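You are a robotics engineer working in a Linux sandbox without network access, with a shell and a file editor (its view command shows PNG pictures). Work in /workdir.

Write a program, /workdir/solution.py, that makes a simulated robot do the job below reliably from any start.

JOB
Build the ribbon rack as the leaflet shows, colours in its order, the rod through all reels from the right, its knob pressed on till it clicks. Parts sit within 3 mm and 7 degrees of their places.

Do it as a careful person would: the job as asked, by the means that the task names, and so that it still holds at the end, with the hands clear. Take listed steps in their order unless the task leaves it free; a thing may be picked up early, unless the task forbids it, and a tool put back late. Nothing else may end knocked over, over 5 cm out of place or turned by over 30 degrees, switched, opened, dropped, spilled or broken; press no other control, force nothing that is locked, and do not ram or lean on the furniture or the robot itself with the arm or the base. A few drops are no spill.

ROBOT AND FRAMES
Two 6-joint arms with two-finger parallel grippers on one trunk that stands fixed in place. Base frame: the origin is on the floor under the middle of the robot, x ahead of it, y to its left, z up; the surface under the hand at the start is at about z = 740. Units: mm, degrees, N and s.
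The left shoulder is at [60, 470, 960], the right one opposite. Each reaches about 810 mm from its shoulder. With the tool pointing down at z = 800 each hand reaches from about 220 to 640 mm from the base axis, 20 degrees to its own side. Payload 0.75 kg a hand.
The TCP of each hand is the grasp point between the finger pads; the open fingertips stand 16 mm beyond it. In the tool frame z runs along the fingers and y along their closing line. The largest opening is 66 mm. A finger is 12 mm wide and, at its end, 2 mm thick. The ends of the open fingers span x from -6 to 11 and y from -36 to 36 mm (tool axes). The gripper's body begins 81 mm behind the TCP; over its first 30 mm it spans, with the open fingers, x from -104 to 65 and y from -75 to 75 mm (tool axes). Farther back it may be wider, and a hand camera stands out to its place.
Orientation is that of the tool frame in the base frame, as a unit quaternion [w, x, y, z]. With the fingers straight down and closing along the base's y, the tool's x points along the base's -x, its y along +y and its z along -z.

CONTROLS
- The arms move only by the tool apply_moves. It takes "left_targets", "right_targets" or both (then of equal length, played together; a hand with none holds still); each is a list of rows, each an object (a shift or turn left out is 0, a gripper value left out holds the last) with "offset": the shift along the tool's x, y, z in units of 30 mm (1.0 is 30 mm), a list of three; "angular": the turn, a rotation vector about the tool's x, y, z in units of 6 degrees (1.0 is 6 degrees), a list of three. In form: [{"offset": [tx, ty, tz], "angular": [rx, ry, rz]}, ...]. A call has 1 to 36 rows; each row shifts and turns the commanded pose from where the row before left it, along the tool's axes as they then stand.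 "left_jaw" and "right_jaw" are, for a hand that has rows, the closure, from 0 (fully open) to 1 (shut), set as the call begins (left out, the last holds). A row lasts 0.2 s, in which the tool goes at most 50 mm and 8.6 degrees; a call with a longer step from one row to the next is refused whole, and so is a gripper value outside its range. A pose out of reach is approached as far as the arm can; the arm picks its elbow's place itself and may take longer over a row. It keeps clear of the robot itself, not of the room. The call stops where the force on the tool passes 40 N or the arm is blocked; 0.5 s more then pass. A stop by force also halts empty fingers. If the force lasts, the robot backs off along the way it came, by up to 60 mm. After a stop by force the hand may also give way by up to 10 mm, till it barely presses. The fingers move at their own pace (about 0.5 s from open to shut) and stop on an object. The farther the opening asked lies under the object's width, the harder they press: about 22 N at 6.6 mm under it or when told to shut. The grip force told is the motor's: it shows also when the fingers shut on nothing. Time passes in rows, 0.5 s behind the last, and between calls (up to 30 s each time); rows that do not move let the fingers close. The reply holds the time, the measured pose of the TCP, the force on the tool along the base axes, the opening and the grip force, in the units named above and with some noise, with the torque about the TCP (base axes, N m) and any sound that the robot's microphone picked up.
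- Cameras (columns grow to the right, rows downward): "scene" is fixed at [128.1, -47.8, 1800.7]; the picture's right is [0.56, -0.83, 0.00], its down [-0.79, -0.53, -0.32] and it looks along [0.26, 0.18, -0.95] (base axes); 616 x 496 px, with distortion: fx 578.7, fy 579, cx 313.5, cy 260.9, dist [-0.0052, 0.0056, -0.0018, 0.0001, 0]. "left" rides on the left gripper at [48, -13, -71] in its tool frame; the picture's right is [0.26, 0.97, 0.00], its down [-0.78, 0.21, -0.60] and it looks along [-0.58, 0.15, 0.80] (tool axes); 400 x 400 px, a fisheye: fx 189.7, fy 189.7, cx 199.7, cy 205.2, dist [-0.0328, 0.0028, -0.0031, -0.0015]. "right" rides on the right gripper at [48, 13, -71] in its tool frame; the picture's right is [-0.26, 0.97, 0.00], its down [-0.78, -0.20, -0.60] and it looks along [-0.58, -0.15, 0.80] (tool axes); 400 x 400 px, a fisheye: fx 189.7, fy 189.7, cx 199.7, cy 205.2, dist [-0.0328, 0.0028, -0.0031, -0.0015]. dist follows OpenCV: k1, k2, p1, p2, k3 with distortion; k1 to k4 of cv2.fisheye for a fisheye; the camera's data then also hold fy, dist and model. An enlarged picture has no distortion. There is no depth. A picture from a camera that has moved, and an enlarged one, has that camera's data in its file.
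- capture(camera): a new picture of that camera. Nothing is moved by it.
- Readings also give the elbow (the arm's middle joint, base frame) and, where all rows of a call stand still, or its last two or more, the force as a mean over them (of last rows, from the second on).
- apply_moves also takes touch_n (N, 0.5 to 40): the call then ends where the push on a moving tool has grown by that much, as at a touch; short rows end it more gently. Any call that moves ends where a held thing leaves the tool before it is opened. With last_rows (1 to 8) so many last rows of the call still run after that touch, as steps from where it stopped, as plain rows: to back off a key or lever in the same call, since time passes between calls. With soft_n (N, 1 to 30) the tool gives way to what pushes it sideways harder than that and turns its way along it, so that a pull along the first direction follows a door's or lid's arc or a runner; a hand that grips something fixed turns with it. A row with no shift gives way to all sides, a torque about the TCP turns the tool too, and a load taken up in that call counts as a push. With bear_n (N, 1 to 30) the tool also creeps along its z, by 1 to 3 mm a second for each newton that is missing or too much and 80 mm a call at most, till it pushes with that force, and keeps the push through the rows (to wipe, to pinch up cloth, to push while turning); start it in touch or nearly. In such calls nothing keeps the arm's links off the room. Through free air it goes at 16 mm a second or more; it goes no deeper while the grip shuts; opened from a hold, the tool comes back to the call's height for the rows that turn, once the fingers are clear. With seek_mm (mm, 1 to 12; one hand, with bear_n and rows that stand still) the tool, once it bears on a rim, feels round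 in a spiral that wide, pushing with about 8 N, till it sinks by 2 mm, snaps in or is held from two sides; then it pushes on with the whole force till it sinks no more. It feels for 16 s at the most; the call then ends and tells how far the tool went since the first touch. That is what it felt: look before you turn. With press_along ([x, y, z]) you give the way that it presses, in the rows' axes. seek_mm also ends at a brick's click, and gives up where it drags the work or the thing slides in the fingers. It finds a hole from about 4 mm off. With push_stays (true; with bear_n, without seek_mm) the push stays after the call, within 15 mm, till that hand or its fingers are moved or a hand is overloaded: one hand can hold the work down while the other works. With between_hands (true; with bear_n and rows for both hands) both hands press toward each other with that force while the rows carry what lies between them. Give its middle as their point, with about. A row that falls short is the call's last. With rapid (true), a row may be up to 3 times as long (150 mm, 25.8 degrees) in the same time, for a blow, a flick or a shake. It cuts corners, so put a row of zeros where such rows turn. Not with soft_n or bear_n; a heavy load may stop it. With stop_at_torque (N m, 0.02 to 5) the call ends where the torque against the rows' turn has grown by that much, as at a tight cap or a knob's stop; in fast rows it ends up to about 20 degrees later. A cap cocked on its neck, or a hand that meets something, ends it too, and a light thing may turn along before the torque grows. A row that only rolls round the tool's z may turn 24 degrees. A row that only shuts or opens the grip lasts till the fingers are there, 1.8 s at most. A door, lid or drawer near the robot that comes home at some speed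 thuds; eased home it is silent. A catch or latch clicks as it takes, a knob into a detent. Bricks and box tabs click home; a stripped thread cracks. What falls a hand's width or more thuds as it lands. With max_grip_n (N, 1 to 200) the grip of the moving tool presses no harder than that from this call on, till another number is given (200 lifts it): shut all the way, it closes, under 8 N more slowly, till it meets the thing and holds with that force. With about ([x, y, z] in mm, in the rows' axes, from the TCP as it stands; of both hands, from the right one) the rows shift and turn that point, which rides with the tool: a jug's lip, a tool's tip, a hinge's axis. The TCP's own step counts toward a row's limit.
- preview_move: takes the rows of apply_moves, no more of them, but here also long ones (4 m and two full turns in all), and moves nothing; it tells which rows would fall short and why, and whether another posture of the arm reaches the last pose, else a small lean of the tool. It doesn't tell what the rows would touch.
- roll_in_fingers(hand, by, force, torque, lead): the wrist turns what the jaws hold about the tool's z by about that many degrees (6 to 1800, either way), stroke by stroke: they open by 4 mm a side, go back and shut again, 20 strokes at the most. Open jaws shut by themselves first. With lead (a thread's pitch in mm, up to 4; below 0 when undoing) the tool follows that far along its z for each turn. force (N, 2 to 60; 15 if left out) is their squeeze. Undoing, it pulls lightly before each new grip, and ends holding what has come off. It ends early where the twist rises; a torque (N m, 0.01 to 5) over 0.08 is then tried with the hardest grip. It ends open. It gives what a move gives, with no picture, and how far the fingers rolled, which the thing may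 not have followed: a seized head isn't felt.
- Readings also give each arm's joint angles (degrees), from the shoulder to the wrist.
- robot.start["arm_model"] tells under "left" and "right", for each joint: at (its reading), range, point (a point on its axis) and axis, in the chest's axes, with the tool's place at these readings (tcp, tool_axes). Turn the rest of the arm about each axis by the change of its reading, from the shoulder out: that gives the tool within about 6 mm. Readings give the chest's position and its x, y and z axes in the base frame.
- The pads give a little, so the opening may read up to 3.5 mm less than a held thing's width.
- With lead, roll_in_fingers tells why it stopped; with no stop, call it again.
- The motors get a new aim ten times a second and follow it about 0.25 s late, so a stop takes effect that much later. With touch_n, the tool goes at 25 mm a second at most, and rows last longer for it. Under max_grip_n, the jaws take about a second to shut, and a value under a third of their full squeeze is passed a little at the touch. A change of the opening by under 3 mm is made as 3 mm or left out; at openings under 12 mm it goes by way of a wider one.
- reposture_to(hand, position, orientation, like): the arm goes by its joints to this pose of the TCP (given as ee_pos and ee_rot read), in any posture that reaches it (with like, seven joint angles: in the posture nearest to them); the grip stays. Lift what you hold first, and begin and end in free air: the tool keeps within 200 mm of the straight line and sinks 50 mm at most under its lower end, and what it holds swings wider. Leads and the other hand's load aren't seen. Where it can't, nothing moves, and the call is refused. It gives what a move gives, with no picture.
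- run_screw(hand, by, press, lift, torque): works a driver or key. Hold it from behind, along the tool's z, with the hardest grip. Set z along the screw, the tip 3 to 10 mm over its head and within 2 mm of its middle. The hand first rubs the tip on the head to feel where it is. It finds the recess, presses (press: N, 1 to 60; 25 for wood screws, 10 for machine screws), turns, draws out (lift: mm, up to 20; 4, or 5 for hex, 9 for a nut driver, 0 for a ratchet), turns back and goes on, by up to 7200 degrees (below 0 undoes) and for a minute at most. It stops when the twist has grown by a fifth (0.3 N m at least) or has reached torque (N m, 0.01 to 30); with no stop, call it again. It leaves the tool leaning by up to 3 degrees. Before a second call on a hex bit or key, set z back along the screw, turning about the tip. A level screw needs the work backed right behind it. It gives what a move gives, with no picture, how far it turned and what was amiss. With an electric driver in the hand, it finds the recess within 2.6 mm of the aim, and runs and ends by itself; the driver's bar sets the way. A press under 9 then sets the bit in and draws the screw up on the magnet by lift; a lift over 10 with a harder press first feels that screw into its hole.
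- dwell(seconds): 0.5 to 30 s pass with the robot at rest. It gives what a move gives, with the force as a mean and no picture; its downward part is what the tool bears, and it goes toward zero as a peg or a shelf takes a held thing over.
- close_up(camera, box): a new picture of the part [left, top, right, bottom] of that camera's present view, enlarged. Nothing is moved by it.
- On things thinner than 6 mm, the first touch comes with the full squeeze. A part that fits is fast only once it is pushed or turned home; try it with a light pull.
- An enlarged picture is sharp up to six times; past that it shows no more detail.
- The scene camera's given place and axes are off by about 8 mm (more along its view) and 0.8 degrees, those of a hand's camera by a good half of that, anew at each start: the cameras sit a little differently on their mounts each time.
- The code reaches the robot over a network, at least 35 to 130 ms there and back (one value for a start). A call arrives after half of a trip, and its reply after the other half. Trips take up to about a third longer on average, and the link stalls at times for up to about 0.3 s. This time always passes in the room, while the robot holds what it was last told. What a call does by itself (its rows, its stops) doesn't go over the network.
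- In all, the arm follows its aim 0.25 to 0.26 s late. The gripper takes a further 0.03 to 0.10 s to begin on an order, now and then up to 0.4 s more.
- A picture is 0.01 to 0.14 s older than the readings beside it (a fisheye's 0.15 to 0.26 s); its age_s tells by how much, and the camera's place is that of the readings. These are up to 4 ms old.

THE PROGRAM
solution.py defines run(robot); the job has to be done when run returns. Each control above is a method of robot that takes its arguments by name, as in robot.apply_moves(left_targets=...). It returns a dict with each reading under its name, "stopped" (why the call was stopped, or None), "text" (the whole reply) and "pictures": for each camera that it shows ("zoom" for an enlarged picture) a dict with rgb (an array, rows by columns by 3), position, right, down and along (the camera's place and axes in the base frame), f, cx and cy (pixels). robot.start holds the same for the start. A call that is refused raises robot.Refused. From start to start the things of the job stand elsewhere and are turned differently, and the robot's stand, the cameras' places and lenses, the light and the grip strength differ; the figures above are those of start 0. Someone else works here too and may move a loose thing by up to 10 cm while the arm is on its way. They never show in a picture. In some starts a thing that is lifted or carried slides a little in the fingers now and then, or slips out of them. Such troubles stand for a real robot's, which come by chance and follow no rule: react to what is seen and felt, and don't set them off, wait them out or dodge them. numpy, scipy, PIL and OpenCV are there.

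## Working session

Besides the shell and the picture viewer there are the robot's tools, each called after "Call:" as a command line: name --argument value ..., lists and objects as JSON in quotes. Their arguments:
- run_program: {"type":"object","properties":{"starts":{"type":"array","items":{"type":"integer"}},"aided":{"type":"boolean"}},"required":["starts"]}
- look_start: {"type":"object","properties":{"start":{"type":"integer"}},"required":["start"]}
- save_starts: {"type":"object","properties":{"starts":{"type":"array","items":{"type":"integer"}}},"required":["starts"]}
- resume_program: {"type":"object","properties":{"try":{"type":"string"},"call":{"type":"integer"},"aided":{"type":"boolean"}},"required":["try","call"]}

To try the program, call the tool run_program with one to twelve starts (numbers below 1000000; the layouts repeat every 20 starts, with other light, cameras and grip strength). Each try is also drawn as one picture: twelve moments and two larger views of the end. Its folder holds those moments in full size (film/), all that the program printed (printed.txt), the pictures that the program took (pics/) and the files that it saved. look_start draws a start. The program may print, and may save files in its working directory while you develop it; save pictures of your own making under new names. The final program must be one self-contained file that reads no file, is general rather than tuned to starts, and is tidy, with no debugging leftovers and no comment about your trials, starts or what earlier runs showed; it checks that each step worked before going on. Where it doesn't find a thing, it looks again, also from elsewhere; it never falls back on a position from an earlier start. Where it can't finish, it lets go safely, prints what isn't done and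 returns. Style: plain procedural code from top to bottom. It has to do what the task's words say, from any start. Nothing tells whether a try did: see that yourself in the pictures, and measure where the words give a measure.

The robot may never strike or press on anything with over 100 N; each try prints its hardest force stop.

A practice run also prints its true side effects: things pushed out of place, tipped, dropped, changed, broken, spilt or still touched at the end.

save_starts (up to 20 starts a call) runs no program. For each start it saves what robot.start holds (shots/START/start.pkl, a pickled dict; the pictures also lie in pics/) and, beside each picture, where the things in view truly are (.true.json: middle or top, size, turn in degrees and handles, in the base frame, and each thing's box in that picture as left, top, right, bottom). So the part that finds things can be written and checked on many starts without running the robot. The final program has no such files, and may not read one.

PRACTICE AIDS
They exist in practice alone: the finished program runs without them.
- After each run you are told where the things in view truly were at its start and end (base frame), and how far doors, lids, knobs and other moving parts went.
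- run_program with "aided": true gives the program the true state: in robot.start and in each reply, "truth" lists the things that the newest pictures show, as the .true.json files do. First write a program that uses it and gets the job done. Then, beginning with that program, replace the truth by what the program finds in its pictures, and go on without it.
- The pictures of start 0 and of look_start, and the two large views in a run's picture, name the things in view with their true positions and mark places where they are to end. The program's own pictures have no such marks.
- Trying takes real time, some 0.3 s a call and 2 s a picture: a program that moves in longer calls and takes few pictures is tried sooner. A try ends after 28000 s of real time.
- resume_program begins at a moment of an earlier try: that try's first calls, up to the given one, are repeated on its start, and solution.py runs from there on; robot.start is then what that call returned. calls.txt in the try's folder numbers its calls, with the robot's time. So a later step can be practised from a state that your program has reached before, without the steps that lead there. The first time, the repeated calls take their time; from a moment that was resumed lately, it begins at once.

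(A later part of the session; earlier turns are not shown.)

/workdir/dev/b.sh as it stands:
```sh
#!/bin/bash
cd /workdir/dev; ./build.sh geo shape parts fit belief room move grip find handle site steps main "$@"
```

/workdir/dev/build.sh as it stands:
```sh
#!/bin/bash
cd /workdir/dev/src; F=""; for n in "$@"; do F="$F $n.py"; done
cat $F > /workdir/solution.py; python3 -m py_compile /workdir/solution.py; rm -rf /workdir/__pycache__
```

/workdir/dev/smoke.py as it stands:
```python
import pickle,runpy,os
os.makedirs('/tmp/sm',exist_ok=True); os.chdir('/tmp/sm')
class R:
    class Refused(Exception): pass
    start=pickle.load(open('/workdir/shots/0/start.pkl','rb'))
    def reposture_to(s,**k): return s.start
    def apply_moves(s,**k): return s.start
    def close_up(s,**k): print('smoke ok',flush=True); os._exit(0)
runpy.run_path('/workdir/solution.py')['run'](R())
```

View /workdir/dev/v.png

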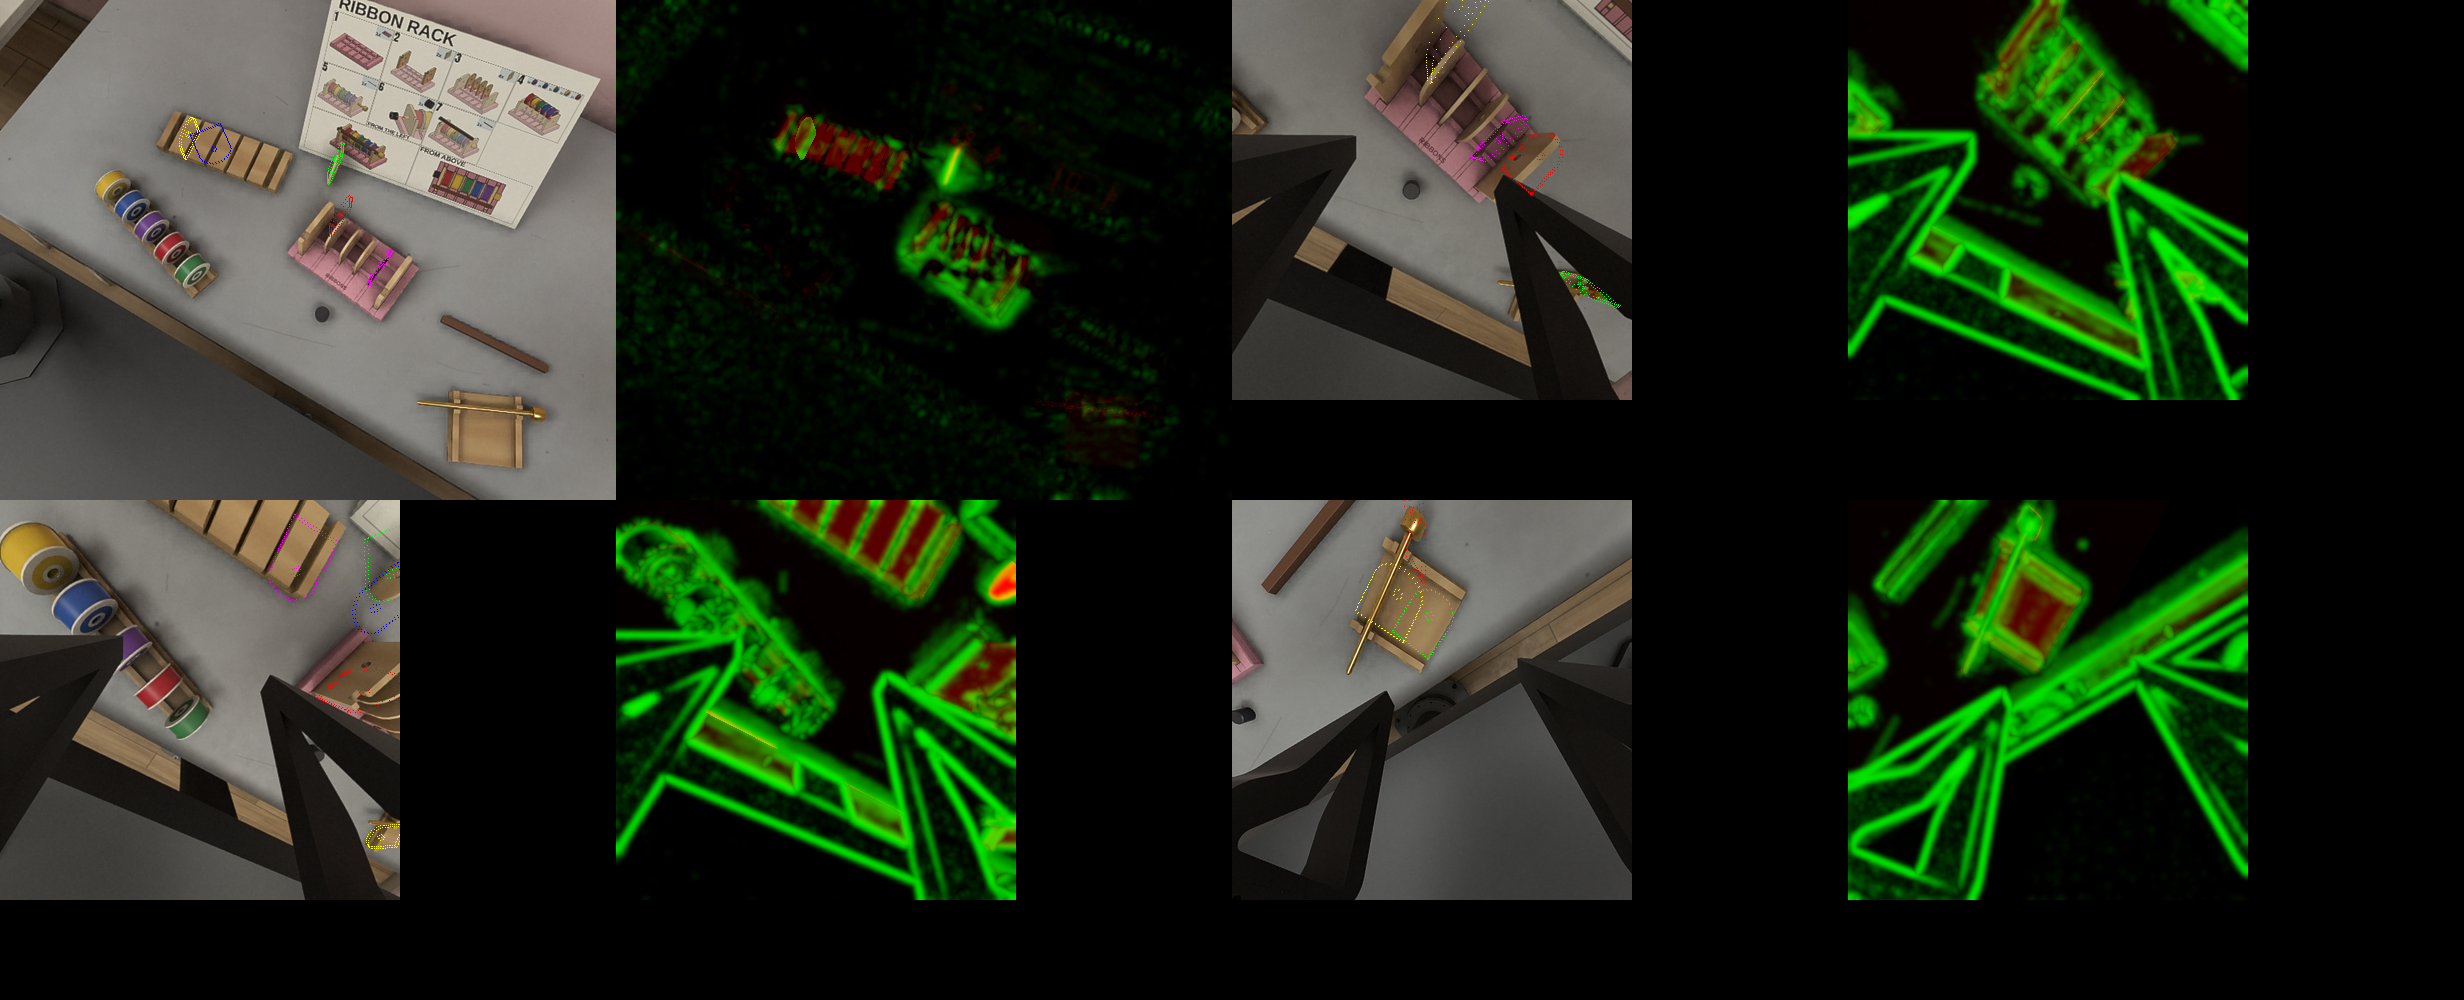

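```bash
cd /workdir/dev; echo '{"end":0.3,"divider":0.3,"reel":0.2,"rod":0.4,"knob":0.5,"bar":0.4,"most":1,"rows":14,"seed":1,"only":[2,12,15,17,0,1,4,5,13,16,19]}' > inject.json; ./b.sh debug; python3 smoke.py; rm -rf src_029; cp -r src src_029
```

```text
smoke ok
```

Call:
run_program --starts '[71,42,52,55,57,60,61,64,65,73,76,79]' --aided true

```text
start 71: the program ran to its end; ended at 757 s after 453 calls; force stops 0; side effects: none; picture: runs/029_start71/film.png
truly, at the start (base frame, mm): ribbon rack base middle [451.0, -273.0, 752.0], turned -86.0 degrees; rack end middle [480.0, 217.0, 784.0], turned -105.0 degrees; rack divider middle [469.0, 178.0, 783.0], turned -105.0 degrees; rack divider middle [459.0, 139.0, 783.0], turned -105.0 degrees; rack divider middle [449.0, 101.0, 783.0], turned -105.0 degrees; rack divider middle [439.0, 62.0, 783.0], turned -105.0 degrees; rack end middle [429.0, 23.0, 784.0], turned -105.0 degrees; red satin reel middle [252.0, 140.0, 778.0], turned 80.0 degrees; yellow satin reel middle [281.0, 300.0, 778.0], turned 79.0 degrees; green satin reel middle [242.0, 87.0, 778.0], turned 80.0 degrees; blue satin reel middle [271.0, 247.0, 778.0], turned 79.0 degrees; purple satin reel middle [262.0, 193.0, 778.0], turned 80.0 degrees; reel rod middle [276.0, -394.0, 760.0], turned -7.0 degrees; guide bar middle [312.0, -140.0, 746.0], turned -104.0 degrees; rod knob middle [236.0, -95.0, 750.0], turned 141.0 degrees; slotted stand middle [454.0, 120.0, 750.0], turned -105.0 degrees
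truly, at the end (base frame, mm): ribbon rack base middle [347.0, -100.0, 752.0], turned -115.0 degrees; rack end middle [381.0, -27.0, 786.0], turned -115.0 degrees; rack divider middle [336.0, -146.0, 785.0], turned -115.0 degrees; rack divider middle [349.0, -118.0, 785.0], turned -115.0 degrees; rack divider middle [363.0, -90.0, 785.0], turned -115.0 degrees; rack divider middle [376.0, -62.0, 785.0], turned -115.0 degrees; rack end middle [313.0, -172.0, 786.0], turned -115.0 degrees; red satin reel middle [382.0, -49.0, 789.0], turned -25.0 degrees; yellow satin reel middle [370.0, -76.0, 789.0], turned -25.0 degrees; green satin reel middle [357.0, -104.0, 789.0], turned -25.0 degrees; blue satin reel middle [344.0, -131.0, 789.0], turned -25.0 degrees; purple satin reel middle [331.0, -160.0, 789.0], turned -25.0 degrees; reel rod middle [356.0, -106.0, 792.0], turned -25.0 degrees; guide bar middle [317.0, -87.0, 818.0], turned 65.0 degrees; rod knob middle [396.0, -17.0, 792.0], turned -25.0 degrees; rod rest middle [245.0, -404.0, 751.0], turned -96.0 degrees
[67] Trouble while laying the base: stopped in row 23 (right hand): the held thing left the tool; the commanded pose is now the measure
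[69] Trouble while laying the base: the base has slipped out of the fingers
[398] Trouble while centring the rod: the camera does not show the knob on the rack
[452] The rack is built.
worst reel 3 [-1.6  0.4  0.2] x: -0.5 -0.4 -0.2 -0.3 -0.0 -0.2 1.0 -0.5 -0.6 -1.6 -0.9 0.3 -0.7 0.9
calls 453 cpu 157 rss 383

start 42: the program ran to its end; ended at 916 s after 470 calls; force stops 0; side effects: none; picture: runs/029_start42/film.png
truly, at the start (base frame, mm): ribbon rack base middle [387.0, -14.0, 752.0], turned 71.0 degrees; rack end middle [444.0, 373.0, 784.0], turned -91.0 degrees; rack divider middle [443.0, 333.0, 783.0], turned -91.0 degrees; rack divider middle [442.0, 293.0, 783.0], turned -91.0 degrees; rack divider middle [441.0, 253.0, 783.0], turned -91.0 degrees; rack divider middle [440.0, 213.0, 783.0], turned -91.0 degrees; rack end middle [439.0, 173.0, 784.0], turned -91.0 degrees; red satin reel middle [259.0, 262.0, 778.0], turned 89.0 degrees; yellow satin reel middle [263.0, 424.0, 778.0], turned 88.0 degrees; green satin reel middle [258.0, 208.0, 778.0], turned 89.0 degrees; blue satin reel middle [262.0, 370.0, 778.0], turned 88.0 degrees; purple satin reel middle [260.0, 316.0, 778.0], turned 89.0 degrees; reel rod middle [280.0, -262.0, 760.0], turned 25.0 degrees; guide bar middle [437.0, -217.0, 746.0], turned 155.0 degrees; rod knob middle [355.0, 243.0, 750.0], turned -52.0 degrees; slotted stand middle [442.0, 273.0, 750.0], turned -91.0 degrees
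truly, at the end (base frame, mm): ribbon rack base middle [395.0, -8.0, 752.0], turned -103.0 degrees; rack end middle [414.0, 69.0, 786.0], turned -103.0 degrees; rack divider middle [394.0, -56.0, 785.0], turned -103.0 degrees; rack divider middle [402.0, -26.0, 785.0], turned -103.0 degrees; rack divider middle [409.0, 4.0, 785.0], turned -103.0 degrees; rack divider middle [416.0, 34.0, 785.0], turned -103.0 degrees; rack end middle [377.0, -86.0, 786.0], turned -103.0 degrees; red satin reel middle [419.0, 48.0, 789.0], turned -13.0 degrees; yellow satin reel middle [412.0, 20.0, 789.0], turned 167.0 degrees; green satin reel middle [405.0, -9.0, 789.0], turned 167.0 degrees; blue satin reel middle [398.0, -39.0, 789.0], turned 167.0 degrees; purple satin reel middle [391.0, -69.0, 789.0], turned -13.0 degrees; reel rod middle [404.0, -13.0, 792.0], turned -15.0 degrees; guide bar middle [364.0, -1.0, 818.0], turned -103.0 degrees; rod knob middle [426.0, 81.0, 792.0], turned 167.0 degrees; reel cradle middle [261.0, 316.0, 747.0], turned -92.0 degrees
[69] INJECT end 1
[73] Trouble while setting in the end 1: injected drop
[74] Trouble while setting in the end 1: the end 1 has slipped out of the fingers
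[278] INJECT reel 4
[282] Trouble while setting in the reel 4: injected drop
[283] Trouble while setting in the reel 4: the reel 4 has slipped out of the fingers
[367] INJECT knob
[371] Trouble while pressing the knob on: injected drop
[372] Trouble while pressing the knob on: the knob has slipped out of the fingers
[469] The rack is built.
worst reel 0 [2.  0.8 0.2] x: 0.7 0.0 0.9 0.7 0.5 0.5 2.0 -0.1 -1.3 -1.5 -1.7 1.5 1.6 0.2
calls 470 cpu 219 rss 397

start 52: the program ran to its end; ended at 1990 s after 694 calls; force stops 0; side effects: none; picture: runs/029_start52/film.png
truly, at the start (base frame, mm): ribbon rack base middle [510.0, 10.0, 752.0], turned -68.0 degrees; rack end middle [514.0, 428.0, 784.0], turned -81.0 degrees; rack divider middle [520.0, 389.0, 783.0], turned -81.0 degrees; rack divider middle [526.0, 349.0, 783.0], turned -81.0 degrees; rack divider middle [532.0, 310.0, 783.0], turned -81.0 degrees; rack divider middle [539.0, 270.0, 783.0], turned -81.0 degrees; rack end middle [545.0, 231.0, 784.0], turned -81.0 degrees; red satin reel middle [393.0, 262.0, 778.0], turned 88.0 degrees; yellow satin reel middle [400.0, 424.0, 778.0], turned 87.0 degrees; green satin reel middle [391.0, 208.0, 778.0], turned 88.0 degrees; blue satin reel middle [398.0, 370.0, 778.0], turned 87.0 degrees; purple satin reel middle [395.0, 316.0, 778.0], turned 88.0 degrees; reel rod middle [370.0, -309.0, 760.0], turned 2.0 degrees; guide bar middle [537.0, -196.0, 746.0], turned -4.0 degrees; rod knob middle [313.0, 29.0, 750.0], turned 155.0 degrees; reel cradle middle [395.0, 316.0, 747.0], turned -92.0 degrees
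truly, at the end (base frame, mm): ribbon rack base middle [459.0, 37.0, 752.0], turned -95.0 degrees; rack end middle [452.0, -43.0, 786.0], turned -95.0 degrees; rack divider middle [428.0, 496.0, 783.0], turned -51.0 degrees; rack divider middle [473.0, 481.0, 783.0], turned -51.0 degrees; rack divider middle [499.0, 450.0, 783.0], turned -51.0 degrees; rack divider middle [526.0, 416.0, 783.0], turned -51.0 degrees; rack end middle [500.0, 544.0, 759.0], turned -141.0 degrees; red satin reel middle [393.0, 262.0, 778.0], turned 88.0 degrees; yellow satin reel middle [400.0, 424.0, 778.0], turned 87.0 degrees; green satin reel middle [391.0, 208.0, 778.0], turned 88.0 degrees; blue satin reel middle [398.0, 370.0, 778.0], turned 87.0 degrees; purple satin reel middle [395.0, 316.0, 778.0], turned 88.0 degrees; reel rod middle [370.0, -309.0, 760.0], turned 2.0 degrees; guide bar middle [537.0, -196.0, 746.0], turned -4.0 degrees; rod knob middle [313.0, 29.0, 750.0], turned 155.0 degrees; rod rest middle [341.0, -323.0, 751.0], turned -87.0 degrees
[57] INJECT end 1
[61] Trouble while setting in the end 1: injected drop
[62] Trouble while setting in the end 1: the end 1 has slipped out of the fingers
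[79] Trouble while setting in the end 1: the end 1 is not where it was
[96] Trouble while setting in the end 1: the end 1 is not where it was
[113] Trouble while setting in the end 1: the end 1 is not where it was
[129] Trouble while setting in the end 1: the end 1 is not where it was
[145] Trouble while setting in the end 1: the end 1 is not where it was
[161] Trouble while setting in the end 1: the end 1 is not where it was
[189] Trouble while setting in the end 1: the end 1 is not where it was
[222] Trouble while setting in the end 0: the stand is not where it was
[274] Trouble while setting in the end 0: no camera shows the stand
[326] Trouble while setting in the end 0: no camera shows the stand
[378] Trouble while setting in the end 0: no camera shows the stand
[430] Trouble while setting in the end 0: no camera shows the stand
[481] Trouble while setting in the end 0: no camera shows the stand
[533] Trouble while setting in the end 0: no camera shows the stand
[584] Trouble while setting in the end 0: no camera shows the stand
[637] Trouble while setting in the end 0: no camera shows the stand
[690] Trouble while setting in the end 0: no camera shows the stand
[693] Not done: setting in the end 0, setting in the divider 0, setting in the divider 1, setting in the divider 2, setting in the divid
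worst divider 3 [-429.9   23.7   -1.5] x: 160.3 0.3 -336.9 -367.9 -398.9 -429.9 -156.4 -349.4 -164.4 -357.4 -334.4 351.1 115.9 225.3
calls 694 cpu 1495 rss 424

start 55: the program ran to its end; ended at 862 s after 480 calls; force stops 0; side effects: none; picture: runs/029_start55/film.png
truly, at the start (base frame, mm): ribbon rack base middle [483.0, 27.0, 752.0], turned -72.0 degrees; rack end middle [505.0, 450.0, 784.0], turned -82.0 degrees; rack divider middle [510.0, 411.0, 783.0], turned -82.0 degrees; rack divider middle [516.0, 371.0, 783.0], turned -82.0 degrees; rack divider middle [522.0, 332.0, 783.0], turned -82.0 degrees; rack divider middle [527.0, 292.0, 783.0], turned -82.0 degrees; rack end middle [533.0, 252.0, 784.0], turned -82.0 degrees; red satin reel middle [305.0, 319.0, 778.0], turned 74.0 degrees; yellow satin reel middle [350.0, 475.0, 778.0], turned 74.0 degrees; green satin reel middle [291.0, 267.0, 778.0], turned 74.0 degrees; blue satin reel middle [335.0, 423.0, 778.0], turned 74.0 degrees; purple satin reel middle [320.0, 371.0, 778.0], turned 74.0 degrees; reel rod middle [334.0, -255.0, 760.0], turned 24.0 degrees; guide bar middle [444.0, -233.0, 746.0], turned -87.0 degrees; rod knob middle [342.0, 41.0, 750.0], turned 9.0 degrees; slotted stand middle [519.0, 351.0, 750.0], turned -82.0 degrees
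truly, at the end (base frame, mm): ribbon rack base middle [450.0, 44.0, 752.0], turned -97.0 degrees; rack end middle [461.0, 123.0, 786.0], turned -97.0 degrees; rack divider middle [455.0, -3.0, 785.0], turned -97.0 degrees; rack divider middle [459.0, 27.0, 785.0], turned -97.0 degrees; rack divider middle [463.0, 58.0, 785.0], turned -97.0 degrees; rack divider middle [466.0, 89.0, 785.0], turned -97.0 degrees; rack end middle [441.0, -35.0, 786.0], turned -97.0 degrees; red satin reel middle [468.0, 103.0, 789.0], turned 173.0 degrees; yellow satin reel middle [465.0, 74.0, 789.0], turned -7.0 degrees; green satin reel middle [457.0, 13.0, 789.0], turned 173.0 degrees; blue satin reel middle [457.0, 430.0, 767.0], turned 107.0 degrees; purple satin reel middle [453.0, -18.0, 789.0], turned -7.0 degrees; reel rod middle [461.0, 41.0, 792.0], turned -7.0 degrees; guide bar middle [419.0, 47.0, 818.0], turned -97.0 degrees; rod knob middle [472.0, 137.0, 792.0], turned -7.0 degrees; reel cradle middle [320.0, 371.0, 747.0], turned -106.0 degrees
[84] INJECT end 0
[88] Trouble while setting in the end 0: injected drop
[89] Trouble while setting in the end 0: the end 0 has slipped out of the fingers
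[248] INJECT reel 2
[252] Trouble while setting in the reel 2: injected drop
[253] Trouble while setting in the reel 2: the reel 2 has slipped out of the fingers
[297] INJECT reel 3
[301] Trouble while setting in the reel 3: injected drop
[302] Trouble while setting in the reel 3: the reel 3 has slipped out of the fingers
[479] The rack is built.
worst reel 3 [-415.   -50.1  -21.8] x: 0.2 -0.5 -0.1 0.0 0.3 -0.5 1.2 -0.6 29.9 -415.0 -0.8 0.3 0.3 0.8
calls 480 cpu 230 rss 372

start 57: the program ran to its end; ended at 1715 s after 553 calls; force stops 0; side effects: none; picture: runs/029_start57/film.png
truly, at the start (base frame, mm): ribbon rack base middle [515.0, 30.0, 752.0], turned -95.0 degrees; rack end middle [510.0, 384.0, 784.0], turned -96.0 degrees; rack divider middle [506.0, 345.0, 783.0], turned -96.0 degrees; rack divider middle [502.0, 305.0, 783.0], turned -96.0 degrees; rack divider middle [498.0, 265.0, 783.0], turned -96.0 degrees; rack divider middle [494.0, 225.0, 783.0], turned -96.0 degrees; rack end middle [490.0, 185.0, 784.0], turned -96.0 degrees; red satin reel middle [307.0, 293.0, 778.0], turned 82.0 degrees; yellow satin reel middle [330.0, 453.0, 778.0], turned 82.0 degrees; green satin reel middle [300.0, 239.0, 778.0], turned 82.0 degrees; blue satin reel middle [322.0, 400.0, 778.0], turned 82.0 degrees; purple satin reel middle [315.0, 346.0, 778.0], turned 82.0 degrees; reel rod middle [493.0, -198.0, 760.0], turned 7.0 degrees; guide bar middle [406.0, -177.0, 762.0], turned 98.0 degrees; rod knob middle [307.0, 40.0, 750.0], turned -19.0 degrees; rod rest middle [465.0, -215.0, 751.0], turned -82.0 degrees
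truly, at the end (base frame, mm): ribbon rack base middle [419.0, 53.0, 752.0], turned -104.0 degrees; rack end middle [438.0, 130.0, 786.0], turned -105.0 degrees; rack divider middle [506.0, 346.0, 783.0], turned -95.0 degrees; rack divider middle [502.0, 306.0, 783.0], turned -95.0 degrees; rack divider middle [498.0, 266.0, 783.0], turned -95.0 degrees; rack divider middle [702.0, 113.0, 745.0], turned 172.0 degrees; rack end middle [399.0, -25.0, 786.0], turned -104.0 degrees; red satin reel middle [307.0, 293.0, 778.0], turned 82.0 degrees; yellow satin reel middle [330.0, 453.0, 778.0], turned 82.0 degrees; green satin reel middle [300.0, 239.0, 778.0], turned 82.0 degrees; blue satin reel middle [322.0, 400.0, 778.0], turned 82.0 degrees; purple satin reel middle [315.0, 346.0, 778.0], turned 82.0 degrees; reel rod middle [493.0, -198.0, 760.0], turned 7.0 degrees; guide bar middle [381.0, -180.0, 746.0], turned 97.0 degrees; rod knob middle [307.0, 40.0, 750.0], turned -19.0 degrees; reel cradle middle [315.0, 346.0, 747.0], turned -98.0 degrees
[65] INJECT end 1
[69] Trouble while setting in the end 1: injected drop
[70] Trouble while setting in the end 1: the end 1 has slipped out of the fingers
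[122] Trouble while setting in the end 1: the end 1 is not where it was
[182] INJECT end 0
[186] Trouble while setting in the end 0: injected drop
[187] Trouble while setting in the end 0: the end 0 has slipped out of the fingers
[247] INJECT divider 0
[251] Trouble while setting in the divider 0: injected drop
[252] Trouble while setting in the divider 0: the divider 0 has slipped out of the fingers
[278] Trouble while setting in the divider 0: the divider 0 is not where it was
[306] Trouble while setting in the divider 0: the divider 0 is not where it was
[334] Trouble while setting in the divider 0: the divider 0 is not where it was
[352] Trouble while setting in the divider 0: the divider 0 is not where it was
[467] Trouble while setting in the divider 0: the divider 0 is not where it was
[493] Trouble while setting in the divider 0: the divider 0 is not where it was
[521] Trouble while setting in the divider 0: the divider 0 is not where it was
[548] Trouble while setting in the divider 0: the divider 0 is not where it was
[552] Not done: setting in the divider 0, setting in the divider 1, setting in the divider 2, setting in the divider 3, setting in the r
worst reel 3 [-344.2 -188.1  -10.8] x: 0.7 0.5 -179.3 -210.3 -241.3 -272.3 -143.8 -335.6 -151.7 -344.2 -321.1 224.3 135.0 235.3
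calls 553 cpu 920 rss 429

start 60: the program ran to its end; ended at 877 s after 501 calls; force stops 0; side effects: none; picture: runs/029_start60/film.png
truly, at the start (base frame, mm): ribbon rack base middle [445.0, 25.0, 752.0], turned 164.0 degrees; rack end middle [430.0, 492.0, 784.0], turned -81.0 degrees; rack divider middle [436.0, 453.0, 783.0], turned -81.0 degrees; rack divider middle [443.0, 413.0, 783.0], turned -81.0 degrees; rack divider middle [449.0, 374.0, 783.0], turned -81.0 degrees; rack divider middle [455.0, 334.0, 783.0], turned -81.0 degrees; rack end middle [461.0, 295.0, 784.0], turned -81.0 degrees; red satin reel middle [292.0, 263.0, 778.0], turned 82.0 degrees; yellow satin reel middle [314.0, 424.0, 778.0], turned 82.0 degrees; green satin reel middle [285.0, 210.0, 778.0], turned 83.0 degrees; blue satin reel middle [307.0, 370.0, 778.0], turned 82.0 degrees; purple satin reel middle [300.0, 317.0, 778.0], turned 82.0 degrees; reel rod middle [370.0, -266.0, 760.0], turned 29.0 degrees; guide bar middle [454.0, -126.0, 746.0], turned 173.0 degrees; rod knob middle [291.0, 123.0, 750.0], turned 3.0 degrees; slotted stand middle [446.0, 393.0, 750.0], turned -81.0 degrees
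truly, at the end (base frame, mm): ribbon rack base middle [453.0, 43.0, 752.0], turned -99.0 degrees; rack end middle [466.0, 122.0, 786.0], turned -100.0 degrees; rack divider middle [455.0, -4.0, 785.0], turned -100.0 degrees; rack divider middle [461.0, 26.0, 785.0], turned -99.0 degrees; rack divider middle [466.0, 56.0, 785.0], turned -99.0 degrees; rack divider middle [471.0, 87.0, 785.0], turned -99.0 degrees; rack end middle [440.0, -35.0, 786.0], turned -100.0 degrees; red satin reel middle [473.0, 101.0, 789.0], turned -10.0 degrees; yellow satin reel middle [468.0, 72.0, 789.0], turned -10.0 degrees; green satin reel middle [463.0, 42.0, 789.0], turned -10.0 degrees; blue satin reel middle [458.0, 12.0, 789.0], turned -10.0 degrees; purple satin reel middle [452.0, -18.0, 789.0], turned 170.0 degrees; reel rod middle [463.0, 40.0, 792.0], turned 2.0 degrees; guide bar middle [421.0, 48.0, 818.0], turned -100.0 degrees; rod knob middle [479.0, 135.0, 792.0], turned 170.0 degrees; reel cradle middle [298.0, 317.0, 747.0], turned -98.0 degrees
[95] INJECT divider 0
[99] Trouble while setting in the divider 0: injected drop
[100] Trouble while setting in the divider 0: the divider 0 has slipped out of the fingers
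[286] INJECT reel 4
[290] Trouble while setting in the reel 4: injected drop
[291] Trouble while setting in the reel 4: the reel 4 has slipped out of the fingers
[432] INJECT bar
[436] Trouble while laying the bar: injected drop
[438] Trouble while laying the bar: the bar has slipped out of the fingers
[500] The rack is built.
worst reel 4 [-1.6 -1.4  0.2] x: -0.1 -0.9 0.2 0.6 0.0 -0.4 1.6 0.0 -0.6 -1.2 -1.6 0.1 0.3 0.1
calls 501 cpu 185 rss 373

start 61: the program ran to its end; ended at 1698 s after 1041 calls; force stops 0; side effects: none; picture: runs/029_start61/film.png
truly, at the start (base frame, mm): ribbon rack base middle [331.0, -23.0, 752.0], turned 168.0 degrees; rack end middle [518.0, 297.0, 784.0], turned -109.0 degrees; rack divider middle [505.0, 259.0, 783.0], turned -109.0 degrees; rack divider middle [491.0, 221.0, 783.0], turned -109.0 degrees; rack divider middle [478.0, 184.0, 783.0], turned -109.0 degrees; rack divider middle [465.0, 146.0, 783.0], turned -109.0 degrees; rack end middle [452.0, 108.0, 784.0], turned -109.0 degrees; red satin reel middle [297.0, 277.0, 778.0], turned 100.0 degrees; yellow satin reel middle [269.0, 437.0, 778.0], turned 100.0 degrees; green satin reel middle [307.0, 224.0, 778.0], turned 100.0 degrees; blue satin reel middle [279.0, 384.0, 778.0], turned 100.0 degrees; purple satin reel middle [288.0, 331.0, 778.0], turned 100.0 degrees; reel rod middle [371.0, -322.0, 760.0], turned -20.0 degrees; guide bar middle [332.0, -263.0, 762.0], turned -109.0 degrees; rod knob middle [306.0, 129.0, 750.0], turned -157.0 degrees; slotted stand middle [485.0, 202.0, 750.0], turned -109.0 degrees
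truly, at the end (base frame, mm): ribbon rack base middle [330.0, -21.0, 752.0], turned -100.0 degrees; rack end middle [345.0, 58.0, 786.0], turned -100.0 degrees; rack divider middle [332.0, -68.0, 785.0], turned -100.0 degrees; rack divider middle [338.0, -38.0, 785.0], turned -101.0 degrees; rack divider middle [343.0, -7.0, 785.0], turned -100.0 degrees; rack divider middle [348.0, 23.0, 785.0], turned 80.0 degrees; rack end middle [316.0, -100.0, 786.0], turned -100.0 degrees; red satin reel middle [351.0, 39.0, 789.0], turned 170.0 degrees; yellow satin reel middle [346.0, 9.0, 788.0], turned -10.0 degrees; green satin reel middle [340.0, -22.0, 789.0], turned 171.0 degrees; blue satin reel middle [870.0, 492.0, 769.0], turned -178.0 degrees; purple satin reel middle [288.0, 331.0, 779.0], turned 10.0 degrees; reel rod middle [371.0, -322.0, 760.0], turned -20.0 degrees; guide bar middle [332.0, -263.0, 762.0], turned -109.0 degrees; rod knob middle [306.0, 129.0, 750.0], turned -157.0 degrees; reel cradle middle [288.0, 331.0, 747.0], turned -80.0 degrees
[70] Trouble while setting in the end 1: stopped in row 5 (left hand): the held thing left the tool; the commanded pose is now the meas
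[71] Trouble while setting in the end 1: the end 1 has slipped out of the fingers
[108] INJECT end 0
[112] Trouble while setting in the end 0: injected drop
[113] Trouble while setting in the end 0: the end 0 has slipped out of the fingers
[151] INJECT divider 0
[155] Trouble while setting in the divider 0: injected drop
[156] Trouble while setting in the divider 0: the divider 0 has slipped out of the fingers
[180] Trouble while setting in the divider 0: the divider 0 is not where it was
[314] INJECT reel 0
[318] Trouble while setting in the reel 0: injected drop
[319] Trouble while setting in the reel 0: the reel 0 has slipped out of the fingers
[361] INJECT reel 1
[365] Trouble while setting in the reel 1: injected drop
[366] Trouble while setting in the reel 1: the reel 1 has slipped out of the fingers
[423] INJECT reel 3
[427] Trouble while setting in the reel 3: injected drop
[428] Trouble while setting in the reel 3: the reel 3 has slipped out of the fingers
[501] Trouble while setting in the reel 3: no camera shows the reel 3
[574] Trouble while setting in the reel 3: no camera shows the reel 3
[654] Trouble while setting in the reel 3: no camera shows the reel 3
[728] Trouble while setting in the reel 3: no camera shows the reel 3
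[801] Trouble while setting in the reel 3: no camera shows the reel 3
[880] Trouble while setting in the reel 3: no camera shows the reel 3
[952] Trouble while setting in the reel 3: no camera shows the reel 3
[1037] Trouble while setting in the reel 3: no camera shows the reel 3
[1040] Not done: setting in the reel 3, setting in the reel 4, threading the rod, pressing the knob on, centring the rod, laying the bar,
worst reel 3 [-630.   432.7  -19.8] x: -0.4 0.2 0.0 -0.5 -0.1 -0.6 -0.7 -1.3 -0.8 -630.0 -401.4 288.0 -48.3 238.0
calls 1041 cpu 537 rss 412

start 64: the program ran to its end; ended at 1303 s after 600 calls; force stops 0; side effects: none; picture: runs/029_start64/film.png
truly, at the start (base frame, mm): ribbon rack base middle [498.0, -14.0, 752.0], turned -107.0 degrees; rack end middle [591.0, 424.0, 784.0], turned -109.0 degrees; rack divider middle [578.0, 386.0, 783.0], turned -109.0 degrees; rack divider middle [565.0, 348.0, 783.0], turned -109.0 degrees; rack divider middle [552.0, 310.0, 783.0], turned -109.0 degrees; rack divider middle [539.0, 272.0, 783.0], turned -109.0 degrees; rack end middle [526.0, 234.0, 784.0], turned -109.0 degrees; red satin reel middle [338.0, 257.0, 778.0], turned 72.0 degrees; yellow satin reel middle [389.0, 411.0, 778.0], turned 71.0 degrees; green satin reel middle [321.0, 206.0, 778.0], turned 72.0 degrees; blue satin reel middle [372.0, 359.0, 778.0], turned 71.0 degrees; purple satin reel middle [355.0, 308.0, 778.0], turned 71.0 degrees; reel rod middle [387.0, -273.0, 760.0], turned 3.0 degrees; guide bar middle [486.0, -315.0, 746.0], turned 104.0 degrees; rod knob middle [370.0, 9.0, 750.0], turned -137.0 degrees; reel cradle middle [355.0, 308.0, 747.0], turned -109.0 degrees
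truly, at the end (base frame, mm): ribbon rack base middle [466.0, 29.0, 752.0], turned -100.0 degrees; rack end middle [480.0, 108.0, 786.0], turned -100.0 degrees; rack divider middle [467.0, -18.0, 785.0], turned -100.0 degrees; rack divider middle [473.0, 12.0, 785.0], turned -100.0 degrees; rack divider middle [478.0, 43.0, 785.0], turned -100.0 degrees; rack divider middle [484.0, 73.0, 785.0], turned -100.0 degrees; rack end middle [452.0, -50.0, 786.0], turned -100.0 degrees; red satin reel middle [487.0, 90.0, 789.0], turned -10.0 degrees; yellow satin reel middle [481.0, 59.0, 789.0], turned -10.0 degrees; green satin reel middle [475.0, 27.0, 789.0], turned -10.0 degrees; blue satin reel middle [470.0, -3.0, 789.0], turned -10.0 degrees; purple satin reel middle [464.0, -34.0, 789.0], turned -10.0 degrees; reel rod middle [469.0, -241.0, 748.0], turned 15.0 degrees; guide bar middle [511.0, -308.0, 746.0], turned 105.0 degrees; rod knob middle [370.0, 9.0, 750.0], turned -137.0 degrees; reel cradle middle [356.0, 308.0, 747.0], turned -109.0 degrees
[86] INJECT end 1
[90] Trouble while setting in the end 1: injected drop
[91] Trouble while setting in the end 1: the end 1 has slipped out of the fingers
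[151] Trouble while setting in the end 1: the end 1 is not where it was
[393] INJECT reel 3
[397] Trouble while setting in the reel 3: injected drop
[398] Trouble while setting in the reel 3: the reel 3 has slipped out of the fingers
[461] INJECT rod
[465] Trouble while threading the rod: injected drop
[467] Trouble while threading the rod: the rod has slipped out of the fingers
[483] Trouble while threading the rod: the rod is not where it was
[499] Trouble while threading the rod: the rod is not where it was
[515] Trouble while threading the rod: the rod is not where it was
[531] Trouble while threading the rod: the rod is not where it was
[547] Trouble while threading the rod: the rod is not where it was
[563] Trouble while threading the rod: the rod is not where it was
[579] Trouble while threading the rod: the rod is not where it was
[595] Trouble while threading the rod: the rod is not where it was
[599] Not done: threading the rod, pressing the knob on, centring the rod, laying the bar, taking the hands away.
worst bar [324.1 134.8 -72. ] x: -0.2 0.2 0.0 -0.4 0.0 -0.4 -1.7 -1.1 0.4 -0.2 0.4 264.1 131.6 324.1
calls 600 cpu 456 rss 417

start 65: the program ran to its end; ended at 915 s after 472 calls; force stops 0; side effects: none; picture: runs/029_start65/film.png
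truly, at the start (base frame, mm): ribbon rack base middle [449.0, -22.0, 752.0], turned 100.0 degrees; rack end middle [542.0, 344.0, 784.0], turned -81.0 degrees; rack divider middle [549.0, 305.0, 783.0], turned -81.0 degrees; rack divider middle [555.0, 265.0, 783.0], turned -81.0 degrees; rack divider middle [561.0, 226.0, 783.0], turned -81.0 degrees; rack divider middle [568.0, 187.0, 783.0], turned -81.0 degrees; rack end middle [574.0, 147.0, 784.0], turned -81.0 degrees; red satin reel middle [382.0, 274.0, 778.0], turned 75.0 degrees; yellow satin reel middle [423.0, 431.0, 778.0], turned 75.0 degrees; green satin reel middle [368.0, 222.0, 778.0], turned 76.0 degrees; blue satin reel middle [409.0, 378.0, 778.0], turned 75.0 degrees; purple satin reel middle [396.0, 326.0, 778.0], turned 75.0 degrees; reel rod middle [444.0, -322.0, 760.0], turned -1.0 degrees; guide bar middle [384.0, -335.0, 762.0], turned -90.0 degrees; rod knob middle [303.0, 102.0, 750.0], turned 42.0 degrees; reel cradle middle [396.0, 326.0, 747.0], turned -105.0 degrees
truly, at the end (base frame, mm): ribbon rack base middle [394.0, -5.0, 752.0], turned -103.0 degrees; rack end middle [412.0, 73.0, 786.0], turned -103.0 degrees; rack divider middle [393.0, -53.0, 785.0], turned -103.0 degrees; rack divider middle [400.0, -23.0, 785.0], turned -103.0 degrees; rack divider middle [407.0, 7.0, 785.0], turned -103.0 degrees; rack divider middle [414.0, 38.0, 785.0], turned -103.0 degrees; rack end middle [376.0, -83.0, 786.0], turned -103.0 degrees; red satin reel middle [418.0, 52.0, 789.0], turned -13.0 degrees; yellow satin reel middle [411.0, 23.0, 789.0], turned -13.0 degrees; green satin reel middle [404.0, -7.0, 789.0], turned 167.0 degrees; blue satin reel middle [397.0, -37.0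, 789.0], turned -13.0 degrees; purple satin reel middle [390.0, -67.0, 789.0], turned 167.0 degrees; reel rod middle [404.0, -10.0, 792.0], turned -14.0 degrees; guide bar middle [362.0, 2.0, 818.0], turned 77.0 degrees; rod knob middle [426.0, 85.0, 792.0], turned 167.0 degrees; reel cradle middle [395.0, 326.0, 747.0], turned -105.0 degrees
[48] Trouble while laying the base: stopped in row 16 (right hand): the held thing left the tool; the commanded pose is now the measure
[50] Trouble while laying the base: the base has slipped out of the fingers
[279] INJECT rod
[283] Trouble while threading the rod: injected drop
[285] Trouble while threading the rod: the rod has slipped out of the fingers
[346] INJECT knob
[350] Trouble while pressing the knob on: injected drop
[351] Trouble while pressing the knob on: the knob has slipped out of the fingers
[422] INJECT bar
[424] Trouble while laying the bar: stopped in row 5 (right hand): the held thing left the tool; the commanded pose is now the measured 
[426] Trouble while laying the bar: the bar has slipped out of the fingers
[471] The rack is built.
worst rod [ 1.3  0.9 -0.5] x: -0.0 0.0 0.1 0.9 0.7 0.5 1.1 -0.1 -0.3 -0.5 -0.7 1.3 0.4 0.4
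calls 472 cpu 195 rss 386

start 73: the program ran to its end; ended at 1043 s after 522 calls; force stops 0; side effects: none; picture: runs/029_start73/film.png
truly, at the start (base frame, mm): ribbon rack base middle [386.0, 114.0, 752.0], turned 1.0 degrees; rack end middle [413.0, 486.0, 784.0], turned -84.0 degrees; rack divider middle [417.0, 447.0, 783.0], turned -84.0 degrees; rack divider middle [421.0, 407.0, 783.0], turned -84.0 degrees; rack divider middle [425.0, 367.0, 783.0], turned -84.0 degrees; rack divider middle [429.0, 327.0, 783.0], turned -84.0 degrees; rack end middle [433.0, 287.0, 784.0], turned -84.0 degrees; red satin reel middle [233.0, 278.0, 778.0], turned 81.0 degrees; yellow satin reel middle [259.0, 438.0, 778.0], turned 81.0 degrees; green satin reel middle [225.0, 224.0, 778.0], turned 81.0 degrees; blue satin reel middle [250.0, 384.0, 778.0], turned 81.0 degrees; purple satin reel middle [242.0, 331.0, 778.0], turned 81.0 degrees; reel rod middle [360.0, -223.0, 760.0], turned -19.0 degrees; guide bar middle [320.0, -81.0, 746.0], turned 179.0 degrees; rod knob middle [240.0, 107.0, 750.0], turned -102.0 degrees; slotted stand middle [423.0, 387.0, 750.0], turned -84.0 degrees
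truly, at the end (base frame, mm): ribbon rack base middle [366.0, 93.0, 752.0], turned -85.0 degrees; rack end middle [359.0, 172.0, 786.0], turned -85.0 degrees; rack divider middle [379.0, 47.0, 785.0], turned -85.0 degrees; rack divider middle [377.0, 78.0, 785.0], turned -85.0 degrees; rack divider middle [375.0, 109.0, 785.0], turned -85.0 degrees; rack divider middle [372.0, 140.0, 785.0], turned -85.0 degrees; rack end middle [372.0, 13.0, 786.0], turned -85.0 degrees; red satin reel middle [370.0, 154.0, 789.0], turned -175.0 degrees; yellow satin reel middle [373.0, 124.0, 789.0], turned 5.0 degrees; green satin reel middle [376.0, 94.0, 789.0], turned 5.0 degrees; blue satin reel middle [378.0, 63.0, 789.0], turned -175.0 degrees; purple satin reel middle [381.0, 33.0, 789.0], turned 5.0 degrees; reel rod middle [376.0, 92.0, 792.0], turned 4.0 degrees; guide bar middle [334.0, 90.0, 818.0], turned -85.0 degrees; rod knob middle [367.0, 188.0, 792.0], turned 5.0 degrees; reel cradle middle [241.0, 331.0, 747.0], turned -99.0 degrees
[156] INJECT divider 3
[160] Trouble while setting in the divider 3: injected drop
[161] Trouble while setting in the divider 3: the divider 3 has slipped out of the fingers
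[177] Trouble while setting in the divider 3: the divider 3 is not where it was
[195] Trouble while setting in the divider 3: the divider 3 is not where it was
[310] INJECT reel 4
[314] Trouble while setting in the reel 4: injected drop
[315] Trouble while setting in the reel 4: the reel 4 has slipped out of the fingers
[406] INJECT knob
[410] Trouble while pressing the knob on: injected drop
[411] Trouble while pressing the knob on: the knob has slipped out of the fingers
[521] The rack is built.
worst reel 0 [ 1.6 -0.7  0.2] x: 0.7 0.2 0.2 0.3 0.4 0.5 1.6 0.7 -0.1 -0.1 -0.9 0.6 0.7 0.2
calls 522 cpu 269 rss 371

start 76: the program ran to its end; ended at 1801 s after 935 calls; force stops 0; side effects: rack reel3 is still touched; picture: runs/029_start76/film.png
truly, at the start (base frame, mm): ribbon rack base middle [495.0, -59.0, 752.0], turned -111.0 degrees; rack end middle [545.0, 309.0, 784.0], turned -98.0 degrees; rack divider middle [540.0, 269.0, 783.0], turned -98.0 degrees; rack divider middle [535.0, 230.0, 783.0], turned -98.0 degrees; rack divider middle [529.0, 190.0, 783.0], turned -98.0 degrees; rack divider middle [524.0, 150.0, 783.0], turned -98.0 degrees; rack end middle [519.0, 111.0, 784.0], turned -98.0 degrees; red satin reel middle [413.0, 242.0, 778.0], turned 89.0 degrees; yellow satin reel middle [415.0, 404.0, 778.0], turned 89.0 degrees; green satin reel middle [412.0, 188.0, 778.0], turned 89.0 degrees; blue satin reel middle [414.0, 350.0, 778.0], turned 89.0 degrees; purple satin reel middle [413.0, 296.0, 778.0], turned 89.0 degrees; reel rod middle [337.0, -229.0, 760.0], turned -18.0 degrees; guide bar middle [415.0, -393.0, 746.0], turned 90.0 degrees; rod knob middle [346.0, 142.0, 750.0], turned 68.0 degrees; rod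 rest middle [304.0, -233.0, 751.0], turned -107.0 degrees
truly, at the end (base frame, mm): ribbon rack base middle [361.0, -5.0, 752.0], turned -97.0 degrees; rack end middle [370.0, 74.0, 786.0], turned -97.0 degrees; rack divider middle [365.0, -52.0, 785.0], turned -97.0 degrees; rack divider middle [369.0, -22.0, 785.0], turned -97.0 degrees; rack divider middle [373.0, 9.0, 785.0], turned -97.0 degrees; rack divider middle [376.0, 40.0, 785.0], turned -97.0 degrees; rack end middle [351.0, -85.0, 786.0], turned -97.0 degrees; red satin reel middle [378.0, 56.0, 789.0], turned -7.0 degrees; yellow satin reel middle [374.0, 26.0, 789.0], turned 173.0 degrees; green satin reel middle [371.0, -5.0, 789.0], turned -10.0 degrees; blue satin reel middle [204.0, 241.0, 768.0], turned 31.0 degrees; purple satin reel middle [414.0, 296.0, 779.0], turned 0.0 degrees; reel rod middle [337.0, -229.0, 760.0], turned -18.0 degrees; guide bar middle [415.0, -393.0, 746.0], turned 90.0 degrees; rod knob middle [346.0, 142.0, 750.0], turned 68.0 degrees; reel cradle middle [414.0, 296.0, 747.0], turned -91.0 degrees
[86] INJECT end 0
[90] Trouble while setting in the end 0: injected drop
[91] Trouble while setting in the end 0: the end 0 has slipped out of the fingers
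[194] INJECT divider 3
[198] Trouble while setting in the divider 3: injected drop
[199] Trouble while setting in the divider 3: the divider 3 has slipped out of the fingers
[273] INJECT reel 1
[277] Trouble while setting in the reel 1: injected drop
[278] Trouble while setting in the reel 1: the reel 1 has slipped out of the fingers
[340] INJECT reel 3
[344] Trouble while setting in the reel 3: injected drop
[345] Trouble while setting in the reel 3: the reel 3 has slipped out of the fingers
[418] Trouble while setting in the reel 3: no camera shows the reel 3
[501] Trouble while setting in the reel 3: no camera shows the reel 3
[578] Trouble while setting in the reel 3: no camera shows the reel 3
[661] Trouble while setting in the reel 3: no camera shows the reel 3
[731] Trouble while setting in the reel 3: no camera shows the reel 3
[798] Trouble while setting in the reel 3: no camera shows the reel 3
[866] Trouble while setting in the reel 3: no camera shows the reel 3
[931] Trouble while setting in the reel 3: no camera shows the reel 3
[934] Not done: setting in the reel 3, setting in the reel 4, threading the rod, pressing the knob on, centring the rod, laying the bar,
worst bar [378.5 132.9 -72. ] x: 0.5 0.6 0.0 0.1 0.4 -0.3 -0.6 -1.4 -1.2 -256.0 -367.2 224.0 -48.8 378.5
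calls 935 cpu 474 rss 376

start 79: the program ran to its end; ended at 1074 s after 375 calls; force stops 0; side effects: none; picture: runs/029_start79/film.png
truly, at the start (base frame, mm): ribbon rack base middle [456.0, -60.0, 752.0], turned -102.0 degrees; rack end middle [507.0, 333.0, 784.0], turned -117.0 degrees; rack divider middle [489.0, 297.0, 783.0], turned -117.0 degrees; rack divider middle [471.0, 262.0, 783.0], turned -117.0 degrees; rack divider middle [452.0, 226.0, 783.0], turned -117.0 degrees; rack divider middle [434.0, 190.0, 783.0], turned -117.0 degrees; rack end middle [416.0, 155.0, 784.0], turned -117.0 degrees; red satin reel middle [273.0, 241.0, 778.0], turned 96.0 degrees; yellow satin reel middle [256.0, 402.0, 778.0], turned 96.0 degrees; green satin reel middle [279.0, 188.0, 778.0], turned 96.0 degrees; blue satin reel middle [262.0, 349.0, 778.0], turned 96.0 degrees; purple satin reel middle [267.0, 295.0, 778.0], turned 96.0 degrees; reel rod middle [290.0, -284.0, 760.0], turned 6.0 degrees; guide bar middle [232.0, -304.0, 762.0], turned -83.0 degrees; rod knob middle [314.0, 53.0, 750.0], turned 30.0 degrees; rod rest middle [262.0, -301.0, 751.0], turned -83.0 degrees
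truly, at the end (base frame, mm): ribbon rack base middle [407.0, -11.0, 752.0], turned -105.0 degrees; rack end middle [427.0, 66.0, 786.0], turned -105.0 degrees; rack divider middle [486.0, 288.0, 783.0], turned -117.0 degrees; rack divider middle [413.0, 0.0, 800.0], turned -108.0 degrees; rack divider middle [421.0, 4.0, 785.0], turned -105.0 degrees; rack divider middle [428.0, 31.0, 785.0], turned -105.0 degrees; rack end middle [387.0, -89.0, 786.0], turned -105.0 degrees; red satin reel middle [273.0, 241.0, 778.0], turned 96.0 degrees; yellow satin reel middle [256.0, 402.0, 778.0], turned 96.0 degrees; green satin reel middle [279.0, 188.0, 778.0], turned 96.0 degrees; blue satin reel middle [262.0, 349.0, 778.0], turned 96.0 degrees; purple satin reel middle [267.0, 295.0, 778.0], turned 96.0 degrees; reel rod middle [290.0, -284.0, 760.0], turned 6.0 degrees; guide bar middle [232.0, -304.0, 762.0], turned -83.0 degrees; rod knob middle [314.0, 53.0, 750.0], turned 30.0 degrees; rod rest middle [262.0, -301.0, 751.0], turned -83.0 degrees
[119] INJECT divider 1
[123] Trouble while setting in the divider 1: injected drop
[124] Trouble while setting in the divider 1: the divider 1 has slipped out of the fingers
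[143] Trouble while setting in the divider 1: the left hand has no free way
[146] Trouble while setting in the divider 1: the left hand has no free way
[157] Trouble while setting in the divider 1: the divider 1 is not where it was
[233] INJECT divider 2
[237] Trouble while setting in the divider 2: injected drop
[238] Trouble while setting in the divider 2: the divider 2 has slipped out of the fingers
[250] Trouble while setting in the divider 2: the divider 2 is not where it was
[260] Trouble while setting in the divider 2: the divider 2 is not where it was
[272] Trouble while setting in the divider 2: the divider 2 is not where it was
[285] Trouble while setting in the divider 2: the divider 2 is not where it was
[305] Trouble while setting in the divider 2: the divider 2 is not where it was
[330] Trouble while setting in the divider 2: the divider 2 is not where it was
[352] Trouble while setting in the divider 2: the divider 2 is not where it was
[372] Trouble while setting in the divider 2: the divider 2 is not where it was
[374] Not done: setting in the divider 2, setting in the divider 3, setting in the reel 0, setting in the reel 1, setting in the reel 2,
worst reel 1 [-328.8 -262.7  -10.8] x: 0.4 0.5 0.5 -2.6 -27.7 -58.7 -146.7 -328.8 -159.1 -341.2 -321.3 292.7 57.5 328.3
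calls 375 cpu 480 rss 373
```

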